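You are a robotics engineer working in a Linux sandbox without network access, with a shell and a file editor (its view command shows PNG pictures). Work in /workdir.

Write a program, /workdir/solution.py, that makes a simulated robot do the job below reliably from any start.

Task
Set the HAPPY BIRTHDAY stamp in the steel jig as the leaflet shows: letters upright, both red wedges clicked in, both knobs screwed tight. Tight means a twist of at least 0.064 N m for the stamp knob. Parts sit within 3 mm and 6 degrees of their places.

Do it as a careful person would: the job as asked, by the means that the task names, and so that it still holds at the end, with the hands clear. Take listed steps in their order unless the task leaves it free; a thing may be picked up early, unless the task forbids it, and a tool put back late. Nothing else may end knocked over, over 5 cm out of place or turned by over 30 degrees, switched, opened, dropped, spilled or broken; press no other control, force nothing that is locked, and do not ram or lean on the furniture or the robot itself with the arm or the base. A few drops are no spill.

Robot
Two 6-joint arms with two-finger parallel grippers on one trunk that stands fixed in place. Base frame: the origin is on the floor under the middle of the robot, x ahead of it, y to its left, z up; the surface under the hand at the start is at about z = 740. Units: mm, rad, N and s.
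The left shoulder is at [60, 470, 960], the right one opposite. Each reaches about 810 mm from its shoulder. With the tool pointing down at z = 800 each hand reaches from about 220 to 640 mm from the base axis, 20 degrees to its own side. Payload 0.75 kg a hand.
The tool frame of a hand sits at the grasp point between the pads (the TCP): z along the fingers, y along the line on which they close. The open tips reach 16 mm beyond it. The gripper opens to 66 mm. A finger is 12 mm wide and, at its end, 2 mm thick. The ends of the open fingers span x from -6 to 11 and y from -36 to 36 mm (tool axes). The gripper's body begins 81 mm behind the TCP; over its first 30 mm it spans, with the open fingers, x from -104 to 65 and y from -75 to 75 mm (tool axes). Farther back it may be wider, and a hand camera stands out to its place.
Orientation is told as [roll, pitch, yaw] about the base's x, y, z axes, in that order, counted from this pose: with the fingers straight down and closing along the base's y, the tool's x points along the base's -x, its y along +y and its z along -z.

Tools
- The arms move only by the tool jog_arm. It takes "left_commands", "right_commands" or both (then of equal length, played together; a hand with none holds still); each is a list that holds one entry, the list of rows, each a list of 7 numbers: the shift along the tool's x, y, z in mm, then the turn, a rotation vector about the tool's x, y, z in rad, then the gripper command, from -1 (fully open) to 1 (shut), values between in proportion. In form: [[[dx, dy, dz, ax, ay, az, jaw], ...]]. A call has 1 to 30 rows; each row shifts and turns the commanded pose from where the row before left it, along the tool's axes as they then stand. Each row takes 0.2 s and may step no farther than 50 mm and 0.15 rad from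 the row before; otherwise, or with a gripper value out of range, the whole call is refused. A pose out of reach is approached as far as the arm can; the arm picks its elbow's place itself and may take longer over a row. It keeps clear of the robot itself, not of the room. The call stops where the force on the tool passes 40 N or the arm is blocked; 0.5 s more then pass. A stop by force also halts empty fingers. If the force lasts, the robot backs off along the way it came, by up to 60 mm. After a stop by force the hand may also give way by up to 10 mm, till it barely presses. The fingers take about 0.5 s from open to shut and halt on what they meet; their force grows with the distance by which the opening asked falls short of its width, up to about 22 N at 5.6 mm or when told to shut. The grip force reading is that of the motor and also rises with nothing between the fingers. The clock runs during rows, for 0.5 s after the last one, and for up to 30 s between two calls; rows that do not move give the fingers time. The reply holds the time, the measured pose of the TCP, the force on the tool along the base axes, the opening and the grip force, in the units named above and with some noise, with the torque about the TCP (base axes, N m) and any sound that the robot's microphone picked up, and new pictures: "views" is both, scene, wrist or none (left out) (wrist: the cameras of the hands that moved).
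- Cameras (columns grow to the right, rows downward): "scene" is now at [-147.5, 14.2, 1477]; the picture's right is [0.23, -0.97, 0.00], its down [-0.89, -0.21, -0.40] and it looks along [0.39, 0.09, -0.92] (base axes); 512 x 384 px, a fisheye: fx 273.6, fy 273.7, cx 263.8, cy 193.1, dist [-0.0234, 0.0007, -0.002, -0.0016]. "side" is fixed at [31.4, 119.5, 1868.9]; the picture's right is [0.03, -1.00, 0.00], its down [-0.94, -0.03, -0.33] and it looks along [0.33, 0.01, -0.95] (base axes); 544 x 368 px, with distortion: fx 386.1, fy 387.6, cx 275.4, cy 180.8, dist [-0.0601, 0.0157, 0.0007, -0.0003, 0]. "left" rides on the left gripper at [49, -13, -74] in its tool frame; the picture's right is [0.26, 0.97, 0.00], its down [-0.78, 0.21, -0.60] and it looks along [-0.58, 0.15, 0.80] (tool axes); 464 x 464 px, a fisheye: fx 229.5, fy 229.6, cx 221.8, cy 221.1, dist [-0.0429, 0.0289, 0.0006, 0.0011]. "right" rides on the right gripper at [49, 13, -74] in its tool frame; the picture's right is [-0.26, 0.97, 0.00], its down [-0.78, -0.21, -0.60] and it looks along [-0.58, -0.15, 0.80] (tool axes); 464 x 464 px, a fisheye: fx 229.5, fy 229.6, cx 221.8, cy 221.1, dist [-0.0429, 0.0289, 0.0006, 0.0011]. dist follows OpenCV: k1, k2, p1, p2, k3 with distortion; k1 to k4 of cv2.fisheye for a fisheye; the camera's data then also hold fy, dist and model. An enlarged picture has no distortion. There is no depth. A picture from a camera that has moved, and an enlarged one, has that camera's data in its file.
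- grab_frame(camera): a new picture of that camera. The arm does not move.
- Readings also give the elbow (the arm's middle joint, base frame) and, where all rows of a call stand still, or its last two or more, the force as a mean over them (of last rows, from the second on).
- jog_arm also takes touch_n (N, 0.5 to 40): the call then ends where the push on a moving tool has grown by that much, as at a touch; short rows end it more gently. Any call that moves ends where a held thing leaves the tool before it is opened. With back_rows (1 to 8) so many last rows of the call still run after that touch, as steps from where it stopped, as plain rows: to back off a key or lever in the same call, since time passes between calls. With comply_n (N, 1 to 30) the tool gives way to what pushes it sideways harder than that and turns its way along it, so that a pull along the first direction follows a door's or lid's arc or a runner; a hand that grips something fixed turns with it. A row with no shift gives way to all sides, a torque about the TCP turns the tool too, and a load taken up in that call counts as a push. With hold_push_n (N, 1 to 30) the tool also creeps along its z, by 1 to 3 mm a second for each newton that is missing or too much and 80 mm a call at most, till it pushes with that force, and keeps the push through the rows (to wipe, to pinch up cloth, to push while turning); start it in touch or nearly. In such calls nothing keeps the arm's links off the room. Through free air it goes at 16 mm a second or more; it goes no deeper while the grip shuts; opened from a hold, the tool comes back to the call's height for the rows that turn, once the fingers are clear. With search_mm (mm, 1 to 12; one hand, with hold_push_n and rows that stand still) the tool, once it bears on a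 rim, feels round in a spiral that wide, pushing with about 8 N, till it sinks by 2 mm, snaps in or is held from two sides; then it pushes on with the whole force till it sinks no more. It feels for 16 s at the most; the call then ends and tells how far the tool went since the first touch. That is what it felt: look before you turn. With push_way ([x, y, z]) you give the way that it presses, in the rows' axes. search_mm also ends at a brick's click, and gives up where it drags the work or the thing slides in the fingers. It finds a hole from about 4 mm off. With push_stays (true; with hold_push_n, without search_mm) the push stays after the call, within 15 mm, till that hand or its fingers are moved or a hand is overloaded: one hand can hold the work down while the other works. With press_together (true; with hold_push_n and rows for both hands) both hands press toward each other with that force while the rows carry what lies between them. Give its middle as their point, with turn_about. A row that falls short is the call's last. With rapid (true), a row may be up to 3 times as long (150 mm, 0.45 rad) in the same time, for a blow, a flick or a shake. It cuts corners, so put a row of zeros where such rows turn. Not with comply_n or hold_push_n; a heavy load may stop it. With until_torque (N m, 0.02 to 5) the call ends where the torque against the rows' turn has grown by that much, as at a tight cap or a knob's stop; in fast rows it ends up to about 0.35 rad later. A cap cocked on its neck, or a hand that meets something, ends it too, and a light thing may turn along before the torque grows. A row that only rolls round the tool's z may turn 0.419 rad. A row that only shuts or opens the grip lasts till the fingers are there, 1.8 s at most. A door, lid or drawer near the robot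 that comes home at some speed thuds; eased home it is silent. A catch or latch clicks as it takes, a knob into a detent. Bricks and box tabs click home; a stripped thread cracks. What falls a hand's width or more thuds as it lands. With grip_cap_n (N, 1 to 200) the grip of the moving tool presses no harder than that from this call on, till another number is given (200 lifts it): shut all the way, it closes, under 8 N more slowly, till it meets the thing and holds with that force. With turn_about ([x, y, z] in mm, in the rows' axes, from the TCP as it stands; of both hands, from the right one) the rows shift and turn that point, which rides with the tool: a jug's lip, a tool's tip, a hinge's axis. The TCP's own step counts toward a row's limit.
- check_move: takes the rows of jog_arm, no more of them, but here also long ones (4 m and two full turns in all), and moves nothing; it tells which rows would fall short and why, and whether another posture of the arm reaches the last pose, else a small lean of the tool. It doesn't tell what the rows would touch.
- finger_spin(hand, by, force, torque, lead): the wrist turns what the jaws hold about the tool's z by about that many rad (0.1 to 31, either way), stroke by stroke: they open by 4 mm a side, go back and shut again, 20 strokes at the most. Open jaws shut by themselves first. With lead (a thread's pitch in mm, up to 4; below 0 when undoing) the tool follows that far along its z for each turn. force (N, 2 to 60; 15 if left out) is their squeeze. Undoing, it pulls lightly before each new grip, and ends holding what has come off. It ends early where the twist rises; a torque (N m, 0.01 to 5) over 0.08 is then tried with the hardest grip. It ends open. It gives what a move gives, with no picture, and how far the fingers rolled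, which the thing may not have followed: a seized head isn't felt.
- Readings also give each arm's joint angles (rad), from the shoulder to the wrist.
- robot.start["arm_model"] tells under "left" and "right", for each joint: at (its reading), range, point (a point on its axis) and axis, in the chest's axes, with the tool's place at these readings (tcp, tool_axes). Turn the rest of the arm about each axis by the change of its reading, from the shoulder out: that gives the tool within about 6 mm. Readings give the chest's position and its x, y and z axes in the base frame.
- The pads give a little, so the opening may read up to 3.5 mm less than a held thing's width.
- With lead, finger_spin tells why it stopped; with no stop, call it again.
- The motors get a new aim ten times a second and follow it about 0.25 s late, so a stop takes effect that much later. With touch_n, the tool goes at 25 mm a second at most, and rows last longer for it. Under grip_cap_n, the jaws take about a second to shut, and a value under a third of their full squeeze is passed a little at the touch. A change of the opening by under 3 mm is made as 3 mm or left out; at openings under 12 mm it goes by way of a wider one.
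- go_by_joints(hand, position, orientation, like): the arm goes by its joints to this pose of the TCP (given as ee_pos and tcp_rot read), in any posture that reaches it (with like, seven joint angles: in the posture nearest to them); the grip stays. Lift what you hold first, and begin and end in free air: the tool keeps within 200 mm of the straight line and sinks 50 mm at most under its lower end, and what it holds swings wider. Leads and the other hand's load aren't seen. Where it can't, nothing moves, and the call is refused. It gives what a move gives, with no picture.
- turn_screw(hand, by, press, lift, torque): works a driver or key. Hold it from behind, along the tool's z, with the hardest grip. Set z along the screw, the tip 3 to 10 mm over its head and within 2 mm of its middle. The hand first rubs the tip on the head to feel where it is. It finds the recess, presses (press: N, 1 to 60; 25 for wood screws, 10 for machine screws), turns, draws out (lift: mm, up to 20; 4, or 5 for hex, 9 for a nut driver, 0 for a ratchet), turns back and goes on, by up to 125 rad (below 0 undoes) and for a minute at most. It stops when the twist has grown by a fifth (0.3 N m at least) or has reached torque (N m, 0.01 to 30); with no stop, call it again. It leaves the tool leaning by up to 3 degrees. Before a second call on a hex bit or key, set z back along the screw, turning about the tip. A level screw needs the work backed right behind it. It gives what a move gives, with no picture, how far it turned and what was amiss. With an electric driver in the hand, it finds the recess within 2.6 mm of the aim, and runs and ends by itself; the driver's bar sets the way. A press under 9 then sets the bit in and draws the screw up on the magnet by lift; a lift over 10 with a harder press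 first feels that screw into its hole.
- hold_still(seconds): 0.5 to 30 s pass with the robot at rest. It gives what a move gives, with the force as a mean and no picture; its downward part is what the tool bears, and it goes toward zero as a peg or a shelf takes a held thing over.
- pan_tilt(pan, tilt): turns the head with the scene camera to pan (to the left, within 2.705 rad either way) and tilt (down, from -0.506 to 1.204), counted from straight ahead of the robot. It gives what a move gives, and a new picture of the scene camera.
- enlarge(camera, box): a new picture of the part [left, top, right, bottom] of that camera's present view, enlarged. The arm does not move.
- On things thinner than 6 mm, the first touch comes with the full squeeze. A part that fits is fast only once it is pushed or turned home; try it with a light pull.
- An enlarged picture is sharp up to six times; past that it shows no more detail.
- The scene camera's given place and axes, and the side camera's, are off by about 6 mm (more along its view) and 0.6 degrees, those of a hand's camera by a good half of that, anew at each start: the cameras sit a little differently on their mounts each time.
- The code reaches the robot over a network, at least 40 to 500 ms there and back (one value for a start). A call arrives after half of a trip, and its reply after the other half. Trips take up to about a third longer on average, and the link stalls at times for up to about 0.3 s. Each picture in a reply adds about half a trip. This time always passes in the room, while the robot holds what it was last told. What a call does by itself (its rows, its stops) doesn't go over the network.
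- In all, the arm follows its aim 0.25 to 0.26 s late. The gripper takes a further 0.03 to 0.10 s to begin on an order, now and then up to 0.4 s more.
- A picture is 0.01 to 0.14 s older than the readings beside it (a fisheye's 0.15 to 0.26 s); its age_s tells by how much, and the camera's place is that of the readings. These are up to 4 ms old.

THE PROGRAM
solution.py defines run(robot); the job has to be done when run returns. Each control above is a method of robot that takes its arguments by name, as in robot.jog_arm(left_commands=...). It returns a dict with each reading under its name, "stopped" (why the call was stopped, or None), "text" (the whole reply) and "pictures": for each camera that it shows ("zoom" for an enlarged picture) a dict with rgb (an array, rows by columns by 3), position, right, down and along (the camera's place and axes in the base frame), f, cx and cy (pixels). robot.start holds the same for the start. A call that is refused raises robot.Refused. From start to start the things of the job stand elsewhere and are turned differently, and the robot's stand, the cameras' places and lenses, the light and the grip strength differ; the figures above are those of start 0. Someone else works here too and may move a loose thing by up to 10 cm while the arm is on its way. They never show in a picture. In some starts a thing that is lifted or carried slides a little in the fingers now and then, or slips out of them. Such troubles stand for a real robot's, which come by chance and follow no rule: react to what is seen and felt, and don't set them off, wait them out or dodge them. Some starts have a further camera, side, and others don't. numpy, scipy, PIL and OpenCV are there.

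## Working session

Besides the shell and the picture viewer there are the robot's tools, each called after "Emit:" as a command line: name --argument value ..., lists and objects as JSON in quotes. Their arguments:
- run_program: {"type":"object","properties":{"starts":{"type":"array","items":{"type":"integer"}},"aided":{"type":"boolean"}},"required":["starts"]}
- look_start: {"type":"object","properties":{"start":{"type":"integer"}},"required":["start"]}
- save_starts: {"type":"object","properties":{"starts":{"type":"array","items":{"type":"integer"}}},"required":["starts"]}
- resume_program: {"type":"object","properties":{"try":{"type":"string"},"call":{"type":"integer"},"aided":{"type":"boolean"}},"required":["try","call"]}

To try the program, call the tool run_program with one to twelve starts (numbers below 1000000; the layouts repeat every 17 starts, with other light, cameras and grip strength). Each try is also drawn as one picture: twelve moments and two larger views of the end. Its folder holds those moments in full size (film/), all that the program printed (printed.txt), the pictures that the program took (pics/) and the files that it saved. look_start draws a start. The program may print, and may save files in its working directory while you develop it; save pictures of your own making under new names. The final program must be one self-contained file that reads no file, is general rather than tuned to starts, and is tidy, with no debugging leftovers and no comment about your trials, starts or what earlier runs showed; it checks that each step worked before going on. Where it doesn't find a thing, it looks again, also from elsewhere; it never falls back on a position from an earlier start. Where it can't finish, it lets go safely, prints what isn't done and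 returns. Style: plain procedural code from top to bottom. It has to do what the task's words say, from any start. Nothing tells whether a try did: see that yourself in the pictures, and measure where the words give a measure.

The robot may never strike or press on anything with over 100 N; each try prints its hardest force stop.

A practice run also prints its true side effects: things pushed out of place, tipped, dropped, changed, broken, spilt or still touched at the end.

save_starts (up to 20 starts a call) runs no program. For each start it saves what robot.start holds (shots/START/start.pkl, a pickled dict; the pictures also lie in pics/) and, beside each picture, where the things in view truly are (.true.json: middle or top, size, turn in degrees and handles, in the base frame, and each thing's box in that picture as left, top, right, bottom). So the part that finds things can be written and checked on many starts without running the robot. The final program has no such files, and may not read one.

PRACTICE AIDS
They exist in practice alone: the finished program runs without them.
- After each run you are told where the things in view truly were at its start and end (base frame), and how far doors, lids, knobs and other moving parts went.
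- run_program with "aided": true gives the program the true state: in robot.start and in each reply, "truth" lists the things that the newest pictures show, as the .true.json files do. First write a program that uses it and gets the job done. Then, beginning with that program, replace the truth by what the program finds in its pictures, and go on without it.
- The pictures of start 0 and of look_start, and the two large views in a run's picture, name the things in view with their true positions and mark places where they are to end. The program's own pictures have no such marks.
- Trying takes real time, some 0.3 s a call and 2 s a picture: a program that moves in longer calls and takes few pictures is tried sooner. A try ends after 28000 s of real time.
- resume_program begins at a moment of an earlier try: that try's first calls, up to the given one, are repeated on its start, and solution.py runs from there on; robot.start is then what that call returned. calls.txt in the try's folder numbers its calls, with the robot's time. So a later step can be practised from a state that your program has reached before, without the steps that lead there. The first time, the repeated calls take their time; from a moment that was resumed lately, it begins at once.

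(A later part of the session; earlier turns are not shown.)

Emit:
run_program --starts '[0]'

```text
start 0: the program ran to its end; ended at 250 s after 137 calls; force stops 0; side effects: peg is still touched; picture: runs/012_start0/film.png
truly, at the start (base frame, mm): stamp frame middle [587.0, -183.0, 754.0], turned -84.0 degrees; flower stamp middle [552.0, 87.0, 758.0], turned 15.0 degrees; letter h stamp middle [320.0, -451.0, 758.0], turned -106.0 degrees; letter a stamp middle [310.0, -364.0, 758.0], turned -36.0 degrees; letter p stamp middle [341.0, -79.0, 758.0], turned -2.0 degrees; letter p stamp middle [457.0, 260.0, 758.0], turned -176.0 degrees; letter y stamp middle [511.0, 238.0, 758.0], turned -146.0 degrees; flower stamp middle [476.0, -264.0, 758.0], turned 123.0 degrees; letter b stamp middle [419.0, -237.0, 758.0], turned 132.0 degrees; letter i stamp middle [612.0, 127.0, 758.0], turned 81.0 degrees; letter r stamp middle [651.0, 182.0, 758.0], turned -177.0 degrees; letter t stamp middle [404.0, 212.0, 758.0], turned 139.0 degrees; letter h stamp middle [390.0, 154.0, 758.0], turned -175.0 degrees; letter d stamp middle [642.0, 353.0, 758.0], turned 180.0 degrees; letter a stamp middle [535.0, -1.0, 758.0], turned -170.0 degrees; letter y stamp middle [608.0, 50.0, 758.0], turned 114.0 degrees
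truly, at the end (base frame, mm): stamp frame middle [452.0, -33.0, 762.0], turned -90.0 degrees; flower stamp middle [552.0, 87.0, 758.0], turned 15.0 degrees; letter h stamp middle [320.0, -451.0, 758.0], turned -106.0 degrees; letter a stamp middle [310.0, -364.0, 758.0], turned -36.0 degrees; letter p stamp middle [341.0, -79.0, 758.0], turned -2.0 degrees; letter p stamp middle [457.0, 260.0, 758.0], turned -176.0 degrees; letter y stamp middle [511.0, 238.0, 758.0], turned -146.0 degrees; flower stamp middle [473.0, -83.0, 785.0], turned -91.0 degrees; letter b stamp middle [419.0, -237.0, 758.0], turned 132.0 degrees; letter i stamp middle [612.0, 127.0, 758.0], turned 81.0 degrees; letter r stamp middle [651.0, 182.0, 758.0], turned -177.0 degrees; letter t stamp middle [404.0, 212.0, 758.0], turned 139.0 degrees; letter h stamp middle [390.0, 154.0, 758.0], turned -175.0 degrees; letter d stamp middle [642.0, 353.0, 758.0], turned 180.0 degrees; letter a stamp middle [535.0, -1.0, 758.0], turned -170.0 degrees; letter y stamp middle [608.0, 50.0, 758.0], turned 114.0 degrees
.22 -0.62] [-0.39 -0.19  0.21] z -0.8 w 66.1
[80 170s]   fit r frameH share 0.92 [ 0.38 -0.32 -0.21] [0.48 0.26 0.33] z 45.9 w 20.9
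[82 173s]   fit r frameH share 0.88 [ 0.18  0.08 -0.1 ] [ 0.25 -0.19 -0.13] z 57.8 w 20.9
[86 180s]   LOWER True 2 before [ -0.1   -0.28 -11.79] after [ 0.09 -0.87 -0.77]
[90 186s]   fit r frame share 0.84 [ 0.28  0.14 -0.2 ] [-0.57 -0.02  0.18] z 7.7 w 65.8
[90 186s] PLAN stamp * [ 476. -266.] ('right', 'tilt 15', np.float64(20.0), 4.5, True, array([474., -87.]), 3.3)
[92 190s]   fit r stampf share 0.83 [ 0.35 -1.   -1.59] [-0.1  -0.17 -0.96] z -1.7 w 65.8
[100 202s]   fit r stampfH share 0.77 [ 1.07 -0.27 -0.57] [0.26 0.32 0.29] z 38.5 w 19.1
[102 207s]   fit r stampfH share 0.68 [-0.73 -0.52  0.5 ] [ 0.53 -1.35  1.23] z 55.7 w 19.1
[102 207s]   fit r frame share 0.97 [-0.38 -0.35 -1.17] [0.22 0.43 0.13] z 6.5 w 19.1
[105 212s]     settle True 3 [0.45 1.26 0.61] [ 0.4  -0.09 -0.13]
[106 212s]   fit r stampfH share 0.66 [ 0.55  0.4  -0.62] [-0.42  0.93 -1.04] z 29.4 w 19.1
[106 212s]   fit r frame share 0.80 [ 0.13 -0.03  0.83] [ 0.31  0.14 -0.16] z 7.4 w 19.1
[113 222s]     settle False 7 [-1.23 -0.43  0.18] [ 0.05  0.1  -0.1 ]
[114 222s]   fit r stampfH share 0.64 [0.15 0.16 0.05] [-0.11  0.39 -0.3 ] z 25.3 w 19.1
[114 222s]   fit r frame share 0.79 [0.04 0.07 0.11] [ 0.22 -0.05  0.06] z 7.5 w 19.1
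[121 231s]     settle False 7 [-0.99 -0.54 -0.63] [-0.19  0.18  0.23]
[122 231s]   fit r stampfH share 0.65 [0.14 0.04 0.07] [-0.07  0.11 -0.15] z 25.8 w 19.1
[122 231s]   fit r frame share 0.80 [ 0.08 -0.08 -0.08] [0.06 0.   0.02] z 7.4 w 19.1
[129 241s]     settle False 7 [-0.23 -0.82 -1.3 ] [-0.42 -0.07 -0.09]
[130 241s]   fit r stampfH share 0.72 [ 0.51  0.31 -0.83] [-1.12  0.72 -1.01] z 27.4 w 19.1
[130 241s]   fit r frame share 0.83 [0.07 0.03 0.26] [ 0.02 -0.02 -0.02] z 7.6 w 19.1
[137 250s]     settle False 7 [-0.55 -1.39 -0.75] [-0.23  0.21 -0.25]
Traceback (most recent call last):
  File "solution.py", line 1462, in run
    _run(_Spy(robot))
    ~~~~^^^^^^^^^^^^^
  File "solution.py", line 1382, in run
    set_stamp(cell, frame, y, number)
    ~~~~~~~~~^^^^^^^^^^^^^^^^^^^^^^^^
  File "solution.py", line 1352, in set_stamp
    tool = line_up(cell, arm, frame, entry, FRAME_HEIGHT + 2.5, (0.3, 1.5, 1.2))
  File "solution.py", line 1339, in line_up
    raise Trouble(f'the {arm.load.kind.name} cannot be held steady over its place')
<run_path>.Trouble: the stamp cannot be held steady over its place
[137 250s] end; real 120 s
```

```bash
cd /workdir && wc -l src/*.py dev/*.py && cat dev/build.sh && cat src/p1_geometry.py src/p2_models.py
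```

```text
   138 src/p1_geometry.py
   136 src/p2_models.py
   108 src/p3_fit.py
    86 src/p4_letters.py
   183 src/p5_survey.py
   112 src/p6_arms.py
   108 src/p7_clearance.py
   164 src/p8_calibration.py
   138 src/p9_plan.py
   100 src/pa_skills.py
    92 src/pb_steps.py
    18 src/pz_main.py
   110 dev/base.py
    44 dev/calib_data.py
    42 dev/calib_fit.py
    44 dev/explore1.py
    32 dev/explore2.py
    44 dev/explore3.py
    40 dev/explore4.py
    40 dev/explore5.py
    26 dev/explore6.py
    28 dev/explore7.py
    52 dev/glyph.py
    67 dev/hook.py
    18 dev/hook2.py
     9 dev/lay.py
    13 dev/lib.py
    47 dev/m_finger.py
    20 dev/m_frame.py
    61 dev/m_rest.py
    85 dev/meas.py
    17 dev/mont.py
    15 dev/plot.py
    57 dev/rig.py
     8 dev/t_b2.py
     9 dev/t_block.py
    18 dev/t_cal.py
    36 dev/t_plan.py
    18 dev/t_survey.py
    25 dev/v1.py
     8 dev/v10.py
    11 dev/v11.py
    19 dev/v12.py
    18 dev/v2.py
    20 dev/v3.py
    11 dev/v4.py
    23 dev/v5.py
    19 dev/v6.py
    20 dev/v7.py
     8 dev/v8.py
    12 dev/v9.py
  2577 total
#!/bin/bash
cd /workdir
python3 - <<'P'
import glob
s=''.join(open(f).read() for f in sorted(glob.glob('src/p*.py')))
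h=open('dev/hook.py').read().replace("exec(open('/workdir/dev/hook2.py').read())",open('dev/hook2.py').read())
open('solution.py','w').write(s+h)
compile(s+h,'solution.py','exec')
P
"""Sets the HAPPY BIRTHDAY stamp in its steel jig, in the order that the leaflet gives.

The head camera finds the parts, and the stamps serve as landmarks for calibrating cameras and joints.
Each part is measured again by a hand camera before it is gripped, while it is held and once it is placed.
Units are mm, rad, N and s. A pose is a 4 x 4 matrix in the base frame unless it is said otherwise.
"""
import itertools
from types import SimpleNamespace as Record

import cv2
import numpy as np
from numpy.linalg import inv, norm
from scipy import ndimage
from scipy.optimize import least_squares
from scipy.spatial import ConvexHull
from scipy.spatial.transform import Rotation


# ---------------------------------------------------------------- poses and cameras

X, Y, Z = np.eye(3)
DEG = np.pi / 180
TABLE = 740.0


def rigid(shift=(0, 0, 0), turn=(0, 0, 0)):
    """The pose with this origin and rotation vector; arrays of them give arrays of poses."""
    shift, turn = np.broadcast_arrays(np.asarray(shift, float), np.asarray(turn, float))
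    pose = np.zeros(shift.shape[:-1] + (4, 4))
    if turn.size:
        pose[..., :3, :3] = Rotation.from_rotvec(turn.reshape(-1, 3).copy()).as_matrix().reshape(turn.shape + (3,))
    pose[..., :3, 3] = shift
    pose[..., 3, 3] = 1
    return pose


def about(axis, angle):
    return rigid(turn=np.multiply.outer(angle, axis))


def origin(pose):
    return pose[..., :3, 3]


def turn_of(pose):
    return Rotation.from_matrix(pose[..., :3, :3]).as_rotvec()


def heading(pose):
    return np.arctan2(pose[1, 0], pose[0, 0])


def carry(pose, points):
    """Points given in a pose's own axes, in the axes that the pose is given in."""
    points = np.asarray(points, float)
    moved = points @ np.swapaxes(pose[..., :3, :3], -1, -2)
    return moved + (origin(pose) if points.ndim == 1 else origin(pose)[..., None, :])


def unit(vectors):
    return vectors / (norm(vectors, axis=-1, keepdims=True) + 1e-12)


def view_of(picture):
    """A picture of the robot's with its camera's nominal pose."""
    u, _, vt = np.linalg.svd(np.array([picture['right'], picture['down'], picture['along']], float).T)
    pose = rigid(picture['position'])
    pose[:3, :3] = u @ vt
    return Record(rgb=np.asarray(picture['rgb']), pose=pose,
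                  focal=np.array([picture['f'], picture.get('fy', picture['f'])], float),
                  centre=np.array([picture['cx'], picture['cy']], float),
                  fisheye=picture['dist'] if picture.get('model') == 'fisheye' else None)


def project(view, points):
    local = (np.asarray(points, float) - origin(view.pose)) @ view.pose[:3, :3]
    if view.fisheye is None:
        return local[..., :2] / np.maximum(local[..., 2:], 1e-3) * view.focal + view.centre
    angle = np.arctan2(norm(local[..., :2], axis=-1, keepdims=True), local[..., 2:])
    radius = angle * np.polyval([*view.fisheye[::-1], 1], angle ** 2)
    return unit(local[..., :2]) * radius * view.focal + view.centre


def rays(view, pixels):
    """The directions in which a view without distortion sees these pixels."""
    flat = (np.asarray(pixels, float) - view.centre) / view.focal
    return np.concatenate([flat, np.ones_like(flat[..., :1])], -1) @ view.pose[:3, :3].T


def on_level(view, pixels, height):
    way = rays(view, pixels)
    return origin(view.pose) + way * (height - view.pose[2, 3]) / way[..., 2:]


def in_picture(view, pixels, border):
    size = np.array(view.rgb.shape[1::-1])
    return ((pixels >= border) & (pixels <= size - 1 - border)).all(-1)


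def sample(image, pixels):
    pixels = pixels.astype(np.float32)
    return cv2.remap(image, pixels[..., 0], pixels[..., 1], cv2.INTER_LINEAR, borderMode=cv2.BORDER_REPLICATE)


# ---------------------------------------------------------------- the arms' kinematics

UPPER_ARM, FOREARM, HAND = np.array([59.55, 0, 300]), 300.0, 199.8
SIDES = {'left': 1, 'right': -1}
DOWN = np.diag([-1.0, 1, -1, 1])


def links(arm, joints):
    """The poses of upper arm, forearm and tool at these joint angles."""
    q = np.moveaxis(np.asarray(joints, float), -1, 0)
    upper = rigid(arm.shoulder, np.multiply.outer(q[0], Z)) @ about(Y, q[1])
    fore = upper @ rigid(UPPER_ARM, np.multiply.outer(q[2], Y))
    wrist = fore @ rigid(FOREARM * Z, np.multiply.outer(q[3], Z)) @ about(Y, q[4])
    return upper, fore, wrist @ rigid(HAND * Z, np.multiply.outer(q[5], Z))


def tool_at(arm, joints):
    return links(arm, joints)[2]


def joints_for(arm, tool):
    """The joint angles, elbow up and wrist bent down, for poses of the tool; nan where out of reach."""
    wrist = origin(tool) - HAND * tool[..., :3, 2] - arm.shoulder
    upper, lean = norm(UPPER_ARM), np.arctan2(UPPER_ARM[0], UPPER_ARM[2])
    cosine = ((wrist ** 2).sum(-1) - upper ** 2 - FOREARM ** 2) / (2 * upper * FOREARM)
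    bend = np.arccos(np.clip(cosine, -1, 1))
    waist = np.arctan2(wrist[..., 1], wrist[..., 0])
    slope = np.arctan2(norm(wrist[..., :2], axis=-1), wrist[..., 2])
    shoulder = slope - np.arctan2(FOREARM * np.sin(bend), upper + FOREARM * np.cos(bend)) - lean
    rest = about(Y, -shoulder - bend - lean) @ about(Z, -waist) @ tool
    joints = np.stack([waist, shoulder, bend + lean, np.arctan2(rest[..., 1, 2], rest[..., 0, 2]),
                       np.arccos(np.clip(rest[..., 2, 2], -1, 1)),
                       np.arctan2(rest[..., 2, 1], -rest[..., 2, 0])], -1)
    return np.where((np.abs(cosine) <= 1)[..., None], joints, np.nan)


# ---------------------------------------------------------------- the parts' shapes

def block(xs, ys, zs):
    return np.array(list(itertools.product(xs, ys, zs)), float)


def turned(profile, x=0.0, sides=32):
    """The corners of a solid of revolution about z, from its (height, radius) pairs."""
    angles = (np.arange(sides) + 0.5) * 2 * np.pi / sides
    return np.array([(x + r * np.cos(a), r * np.sin(a), z) for z, r in profile for a in angles])


def patch(xs, ys, z):
    return np.array([(xs[0], ys[0], z), (xs[1], ys[0], z), (xs[1], ys[1], z), (xs[0], ys[1], z)], float)


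def faces_of(solid):
    return np.unique(ConvexHull(solid).equations.round(5), axis=0)


def shape_of(solids, marks=(), spacing=1.5):
    """A part's model from convex solids and polygons painted on it.

    It holds points along the outer edges, each with the edge's direction and the normals of its two faces.
    """
    faces = [faces_of(solid) for solid in solids]
    edges = []
    for solid, planes in zip(solids, faces):
        on = np.abs(solid @ planes[:, :3].T + planes[:, 3]) < 0.01
        for i, j in zip(*np.nonzero(np.triu(on.T.astype(int) @ on == 2, 1))):
            edges.append((*solid[on[:, i] & on[:, j]], planes[i, :3], planes[j, :3]))
    for mark in marks:
        normal = unit(np.cross(mark[1] - mark[0], mark[2] - mark[1]))
        edges += [(a, b, normal, normal) for a, b in zip(mark, np.roll(mark, 1, 0))]
    rows = []
    for a, b, first, second in edges:
        count = max(1, int(norm(b - a) / spacing))
        rows += [(a + (b - a) * (k + 0.5) / count, unit(b - a), first, second) for k in range(count)]
    points, ways, first, second = np.array(rows).transpose(1, 0, 2)
    fold = (first * second).sum(1)
    buried = np.zeros(len(points), bool)
    for own, other in ((first, second), (second, first)):
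        probe = points + 0.4 * unit(other - fold[:, None] * own) - 0.03 * own
        for planes in faces:
            buried |= (probe @ planes[:, :3].T + planes[:, 3] < 0).all(1) & (fold < 0.9999)
    keep = ~buried
    corners = np.vstack(solids)
    return Record(solids=solids, faces=faces, points=points[keep], ways=ways[keep], first=first[keep],
                  second=second[keep], sharp=((fold < 0.87) | (fold > 0.9999))[keep], corners=corners,
                  middle=(corners.min(0) + corners.max(0)) / 2)


STAMP_HEIGHT, STAMP_DEPTH = 36.0, 20.0
FRAME_HEIGHT, SLOT_END, SLOT_MIDDLE, STUD_X, STUD_TOP = 16.0, 71.5, 21.0, 96.0, 28.0
JIG_HEIGHT = 8.0
WEDGE_THICKNESS = 13.0
RED_LINE = (-6.7, 6.7), (-8.9, -6.8)


def frame_shape():
    heights, along = (0, FRAME_HEIGHT), (-SLOT_END, SLOT_END)
    solids = [block(along, (-10.5, 10.5), heights)]
    marks = []
    for s in (-1, 1):
        solids += [block(along, (31.5 * s, 40 * s), heights), block((SLOT_END * s, 114 * s), (-40, 40), heights),
                   turned([(FRAME_HEIGHT, 3), (STUD_TOP - 0.8, 3), (STUD_TOP, 2.2)], STUD_X * s, 16)]
        y = SLOT_MIDDLE * s
        marks.append(np.array([(74, y, FRAME_HEIGHT), (83, y - 7, FRAME_HEIGHT), (83, y + 7, FRAME_HEIGHT)], float))
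    return shape_of(solids, marks, 2.0)


def jig_shape():
    stop = np.vstack([block((-15, 15), (0, 8), (JIG_HEIGHT,)), block((-15, 15), (0,), (13,)),
                      block((-15, 15), (2.5, 8), (16,))])
    places = [rigid((x, 40.5, 0)) for x in (-85, 85)] + [rigid((114.6, 0, 0), -90 * DEG * Z)]
    stops = [carry(about(Z, a) @ place, stop) for a in (0, np.pi) for place in places]
    tabs = [block((127.5 * s, 148 * s), (-12, 12), (0, 4)) for s in (-1, 1)]
    return shape_of(stops + tabs + [block((-127.5, 127.5), (-53.2, 53.2), (0, JIG_HEIGHT))], spacing=2.0)


def wedge_shape():
    """Upright, with its tip at the origin."""
    body = np.vstack([block((-4.4, 4.4), (-9.85, 9.85), (0,)), block((-6.5, 6.5), (-9.85, 9.85), (10, 38))])
    return shape_of([body] + [block((-6.5, 6.5), (9.85 * s, 13.6 * s), (16, 19)) for s in (-1, 1)], spacing=1.0)


def knob_shape():
    """Upright, with the mouth of its hole at the origin."""
    hole = turned([(0, 3.3)], sides=12)[::-1]
    return shape_of([turned([(0, 10.5), (1, 11), (22, 8.5)]), turned([(22, 8.5), (29, 14), (41, 14), (46, 9)])],
                    [hole], 1.0)


# A finger at its tip and at its root: its span in x, its span in y outward from the opening, and its z.
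FINGER = ((-0.94, 8.55), (-13.7, 21.5)), ((-0.09, 2.8), (3.45, 15.2)), (16.43, -20.0)
FINGERTIP = np.array([3.8, 0, 15.0])


def kind_of(name, shape, colour, rests, twins=(0,), grips=(), rounding=0.0):
    """A kind of part.

    Rests are the turns in which it can lie on a level, the steadiest first. Twins are the turns about its own z
    that change nothing. Grips are the (axis, point, width) at which the fingertips may close on it; they give the
    grasps, which are poses of the tool in the part's axes.
    """
    rests = [rigid(turn=turn) for turn in rests]
    rests = [rigid(-carry(rest, shape.middle) * (1, 1, 0) - carry(rest, shape.corners)[:, 2].min() * Z) @ rest
             for rest in rests]
    boxes = [(rigid((s.min(0) + s.max(0)) / 2), np.ptp(s, axis=0) / 2, rounding) for s in shape.solids]
    leans = about(Z, np.array([0, np.pi]))[:, None] @ about(Y, np.arange(0, 360, 5) * DEG) @ rigid(-FINGERTIP)
    grasps = [(rigid(point, np.cross(Y, axis) * np.pi / 2) @ lean, width)
              for axis, point, width in grips for lean in leans.reshape(-1, 4, 4)]
    return Record(name=name, shape=shape, colour=colour, rests=rests, twins=about(Z, np.array(twins) * DEG),
                  grasps=np.array([grasp for grasp, _ in grasps]), widths=np.array([width for _, width in grasps]),
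                  boxes=boxes, radius=norm(shape.corners - shape.middle, axis=1).max())


def stamp_kind(length, marks, twins):
    shape = shape_of([block((-length / 2, length / 2), (-10, 10), (0, STAMP_HEIGHT))], marks, 1.0)
    grips = [(axis, (0, 0, z), width) for z in (23, 14, 30) for axis, width in ((Y, STAMP_DEPTH), (X, length))]
    return kind_of('stamp', shape, 'tan', [0 * X, 90 * DEG * Y, 90 * DEG * X, np.pi * X], twins, grips)


LETTER_STAMP = stamp_kind(16.0, [patch(*RED_LINE, STAMP_HEIGHT)], (0,))
FLOWER_STAMP = stamp_kind(24.0, [], (0, 180))
FRAME = kind_of('frame', frame_shape(), 'teal', [0 * X], (0,), [(Y, (x, 0, 7), 21.0) for x in (0, -15, 15)])
WEDGE = kind_of('wedge', wedge_shape(), 'red', [90 * DEG * Y, 180 * DEG * X], (0, 180),
                [(Y, (0, 0, 28), 19.7), (Y, (0, 0, 8), 19.7), (Z, (0, 0, 19), 38.0)])
KNOB = kind_of('knob', knob_shape(), 'brown', [86 * DEG * Y, 0 * X, 180 * DEG * X], range(0, 360, 15),
               [(Y, (0, 0, 35), 28.0), (Z, (0, 0, 23), 46.0)], 8.0)
JIG = kind_of('jig', jig_shape(), 'grey', [0 * X], (0, 180))
DRAWING = kind_of('drawing', shape_of([block((-194, 194), (117, 257), (-0.1, 0))], spacing=8.0), 'teal', [0 * X])
DRAWING.rests = [rigid(-94 * Y, 60 * DEG * X)]
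LEAFLET = kind_of('leaflet', shape_of([block((-211, 211), (0, 305), (-40, 0))], spacing=8.0), 'grey', [0 * X])
```

```bash
cd /workdir && cat src/p6_arms.py src/p7_clearance.py
```

```text
# ---------------------------------------------------------------- moving an arm

class Trouble(Exception):
    """A step has not worked."""


JOINT_LOW = np.array([-2.0, -1.5, 0.47, -2.9, 0.2, -2.9])
JOINT_HIGH = np.array([2.0, 1.2, 2.9, 2.9, 2.05, 2.9])
SAG = np.array([0, -8, 0, 2, -2, 0]) * 1e-3
LEAST_STEP = np.array([1, 1, 1.5, 3, 3, 3]) * 1e-3
WIDE_OPEN = 66.0


def read_tool(reply, name):
    return rigid(reply[name + '_ee_pos'], Rotation.from_euler('xyz', reply[name + '_tcp_rot']).as_rotvec()) @ DOWN


def arm_of(start, name):
    """An arm's state. Joints and tool are the true ones, as far as offsets and mount are calibrated."""
    lens = view_of(start['pictures'][name])
    mount = inv(read_tool(start, name)) @ lens.pose
    arm = Record(name=name, side=SIDES[name], shoulder=np.array([60.0, 470 * SIDES[name], 960]), lens=lens,
                 nominal_mount=mount, mount=mount, offsets=np.zeros(6), lean=np.zeros(6), opening=WIDE_OPEN,
                 width=WIDE_OPEN, load=None, hold=None, parked=False)
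    locate(arm, read_tool(start, name))
    return arm


def locate(arm, read):
    arm.read = read
    arm.joints = joints_for(arm, read) + arm.offsets
    arm.tool = tool_at(arm, arm.joints)
    if arm.load:
        arm.load.pose = arm.tool @ arm.hold


def note(cell, reply):
    for arm in cell.arms:
        arm.width = reply[arm.name + '_width']
        locate(arm, read_tool(reply, arm.name))
    return reply


def jog(cell, arm, steps, **options):
    """Play rows of six numbers with the arm's present opening."""
    rows = [[*map(float, step), 1 - 2 * float(arm.opening) / WIDE_OPEN] for step in steps]
    arm.parked = False
    for first in range(0, len(rows), 30):
        reply = note(cell, cell.robot.jog_arm(**{arm.name + '_commands': [rows[first:first + 30]]}, **options))
        if reply['stopped'] and not options:
            raise Trouble(f"the {arm.name} arm was stopped: {reply['stopped']}")
    return reply


def play_at(joints):
    """How far each joint's aim has to go back before friction lets the joint follow."""
    return (np.array([3.5, 30, 10, 5, 7, 5]) + np.multiply.outer(joints[..., 1], [0, 13, 0, 0, 0, 0])) * 1e-3


def follow(cell, arm, path, **options):
    """Move along a path of joint angles from its first on, with each aim leading its joint by what friction takes."""
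    if not np.isfinite(path).all() or (np.abs(np.diff(path, axis=0)) > 1).any():
        raise Trouble(f'a move is out of the {arm.name} arm\'s reach')
    leans = [arm.lean]
    for step in np.diff(path, axis=0):
        leans.append(np.clip(leans[-1] + step / LEAST_STEP, -0.5, 0.5))
    aims = tool_at(arm, path - arm.offsets + SAG + leans * play_at(path))
    steps = []
    for change in inv(aims[:-1]) @ aims[1:]:
        count = int(max(norm(origin(change)) / 49, norm(turn_of(change)) / 0.149)) + 1
        turn = turn_of(change) / count
        steps += [[*carry(rigid(turn=-k * turn), origin(change) / count), *turn] for k in range(count)]
    arm.lean, arm.goal = leans[-1], tool_at(arm, path[-1])
    return jog(cell, arm, steps + [np.zeros(6)] * 2, **options)


def line(start, end, stride):
    """Poses along a straight way, at most a stride apart; a degree of turn counts as three mm."""
    shift, turn = origin(end) - origin(start), turn_of(end @ inv(start))
    shares = np.linspace(0, 1, 2 + int(max(norm(shift), 3 * norm(turn) / DEG) / stride))[1:, None]
    return rigid(origin(start) + shares * shift, shares * turn) @ rigid(-origin(start)) @ start


def glide(cell, arm, *tools, stride=8.0, touching=False, **options):
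    """Move in straight lines: from where the tool is or, while it is touching something, from its last goal."""
    start = arm.goal if touching else arm.tool
    ways = [line(*ends, stride) for ends in zip((start, *tools), tools)]
    return follow(cell, arm, joints_for(arm, np.vstack([start[None], *ways])), **options)


def miss(arm, tool, point=FINGERTIP):
    return carry(tool, point) - carry(arm.tool, point)


def settle(cell, arm, tool, tolerance, point=FINGERTIP):
    """Glide to a pose and correct until a point of the tool is within the tolerance of its place."""
    for _ in range(7):
        glide(cell, arm, tool)
        if norm(miss(arm, tool, point) / tolerance) < 1:
            return True
    return False


def set_jaws(cell, arm, opening):
    arm.opening = opening
    jog(cell, arm, np.zeros((4, 6)))


def raised(pose, height):
    return rigid(np.multiply.outer(height, Z)) @ pose


# ---------------------------------------------------------------- keeping clear of things

def hand_balls(arm, opening):
    """Balls (x, y, z, radius) that cover a hand, in the tool's axes."""
    balls = [(55, -14 * arm.side, -83, 16), (35, 0, -102, 19), (-82, 0, -122, 31), (-45, 0, -112, 25),
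             (0, 0, -135, 48), (0, 0, -175, 42), (0, 0, -205, 48)] + [(0, y, -97, 24) for y in range(-60, 61, 20)]
    for s in (-1, 1):
        for share in (0.02, 0.1, 0.2, 0.32, 0.46, 0.62, 0.8, 1):
            (left, right), (inner, outer), z = (tip + share * np.subtract(root, tip) for tip, root in FINGER)
            radius, y = (outer - inner) / 2, s * (opening + inner + outer) / 2
            balls += [(x, y, z, radius) for x in np.linspace(left + 0.6 * radius, right - 0.6 * radius, 4)]
        balls += [(x, s * (opening / 2 + 12), z, 13) for x in (-9, 16) for z in (-34, -50, -66)]
    return np.array(balls)


def load_balls(kind, hold):
    points = kind.shape.points[::len(kind.shape.points) // 80]
    return np.c_[carry(hold, points), np.zeros(len(points))]


def boxes_of(things):
    return [(thing.pose @ place, half, rounding) for thing in things for place, half, rounding in thing.kind.boxes]


def obstacles(cell, but=None):
    """Boxes (pose, half sizes, rounding) for table, walls, the robot's deck, the next table and the things."""
    (_, right), (back, left) = cell.bounds
    room = [((0, -2000, 0), (2000, 2000, TABLE)), ((0, -2000, 0), (2000, right, 2000)),
            ((back, -2000, 0), (2000, 2000, 2000)), ((-500, -700, 0), (182, 700, 835)), ((0, left, 0), (2000, 2000, 860))]
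    return ([(rigid(np.add(low, high) / 2), np.subtract(high, low) / 2, 0.0) for low, high in room]
            + boxes_of([thing for thing in cell.things if thing is not but]))


def clearance(poses, balls, boxes, enough):
    """For each pose, the gap between balls that ride on it and the nearest box, up to what is enough."""
    gaps = np.full(len(poses), float(enough))
    centres = carry(poses, balls[:, :3]).reshape(-1, 3)
    radii, owners = np.tile(balls[:, 3], len(poses)), np.repeat(np.arange(len(poses)), len(balls))
    low, high = (np.ascontiguousarray(centres.T + s * (radii + enough)) for s in (-1, 1))
    for pose, half, rounding in boxes if len(poses) else ():
        middle, extent = origin(pose)[:, None], np.abs(pose[:3, :3]) @ half[:, None]
        near = np.flatnonzero(((low < middle + extent) & (high > middle - extent)).all(0))
        beyond = np.abs((centres[near] - origin(pose)) @ pose[:3, :3]) - half + rounding
        distance = norm(np.maximum(beyond, 0), axis=1) + np.minimum(beyond.max(1), 0) - rounding
        np.minimum.at(gaps, owners[near], distance - radii[near])
    return gaps


FOREARM_BALLS = np.array([(0, 0, z, 45) for z in range(0, 300, 50)], float)


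def arm_clearance(arm, joints, opening, boxes, enough, load=np.zeros((0, 4))):
    _, forearm, tool = links(arm, joints)
    return np.minimum(clearance(tool, np.vstack([hand_balls(arm, opening), load]), boxes, enough),
                      clearance(forearm, FOREARM_BALLS, boxes, enough))


def strain(joints):
    """A cost that grows as a joint nears the end of its range, and is infinite beyond it."""
    slack = np.nan_to_num(np.minimum(joints - JOINT_LOW, JOINT_HIGH - joints), nan=-1).min(-1)
    return np.where(slack > 0, np.exp(-slack / 0.12), np.inf)


def sweep(arm, start, end):
    """Joint angles evenly on the way from one set to another, a row apart."""
    tools = tool_at(arm, np.linspace(start, end, 11))
    changes = inv(tools[:-1]) @ tools[1:]
    rows = 10 * max(norm(origin(changes), axis=1).max() / 36, norm(turn_of(changes), axis=1).max() / 0.135)
    return np.linspace(start, end, 2 + int(max(rows, np.abs(end - start).max() / 0.25)))[1:]


def parking(arm):
    return joints_for(arm, rigid((250, 480 * arm.side, 1000)) @ DOWN)


def travel(cell, arm, tool):
    """Go to a pose through free air, in an arc as high as it takes. The other arm is parked first."""
    goal, start = joints_for(arm, tool), arm.joints
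    if not np.isfinite(goal).all():
        raise Trouble(f'a place is out of the {arm.name} arm\'s reach')
    if np.abs(goal - parking(arm)).max() > 0.01:
        park(cell, *[other for other in cell.arms if other is not arm])
    boxes = obstacles(cell, arm.load)
    load = load_balls(arm.load.kind, arm.hold) if arm.load else np.zeros((0, 4))
    opening = max(arm.opening, arm.width)
    ends = arm_clearance(arm, np.array([start, goal]), opening, boxes, 25, load)
    best = (-np.inf, None)
    for middle, lift in itertools.product(([], [parking(arm)]), (0.05, 0.12, 0.22, 0.35)):
        up = np.array([0, -lift, 0, 0, 0, 0])
        stops = [start, start + up, *middle, goal + up, goal]
        legs = [sweep(arm, *leg) for leg in zip(stops, stops[1:])]
        gaps = [arm_clearance(arm, leg, opening, boxes, 25, load).min() for leg in legs]
        room = min(gaps[0] - (ends[0] - 25), *gaps[1:-1], gaps[-1] - (ends[1] - 25))
        best = max(best, (room, legs), key=lambda route: route[0])
        if room > 22:
            break
    if best[0] < 8:
        raise Trouble(f'the {arm.name} arm has no free way')
    follow(cell, arm, np.vstack([start, *best[1]]))


def park(cell, *arms):
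    for arm in arms:
        if not arm.parked:
            travel(cell, arm, tool_at(arm, parking(arm)))
            arm.parked = True
```

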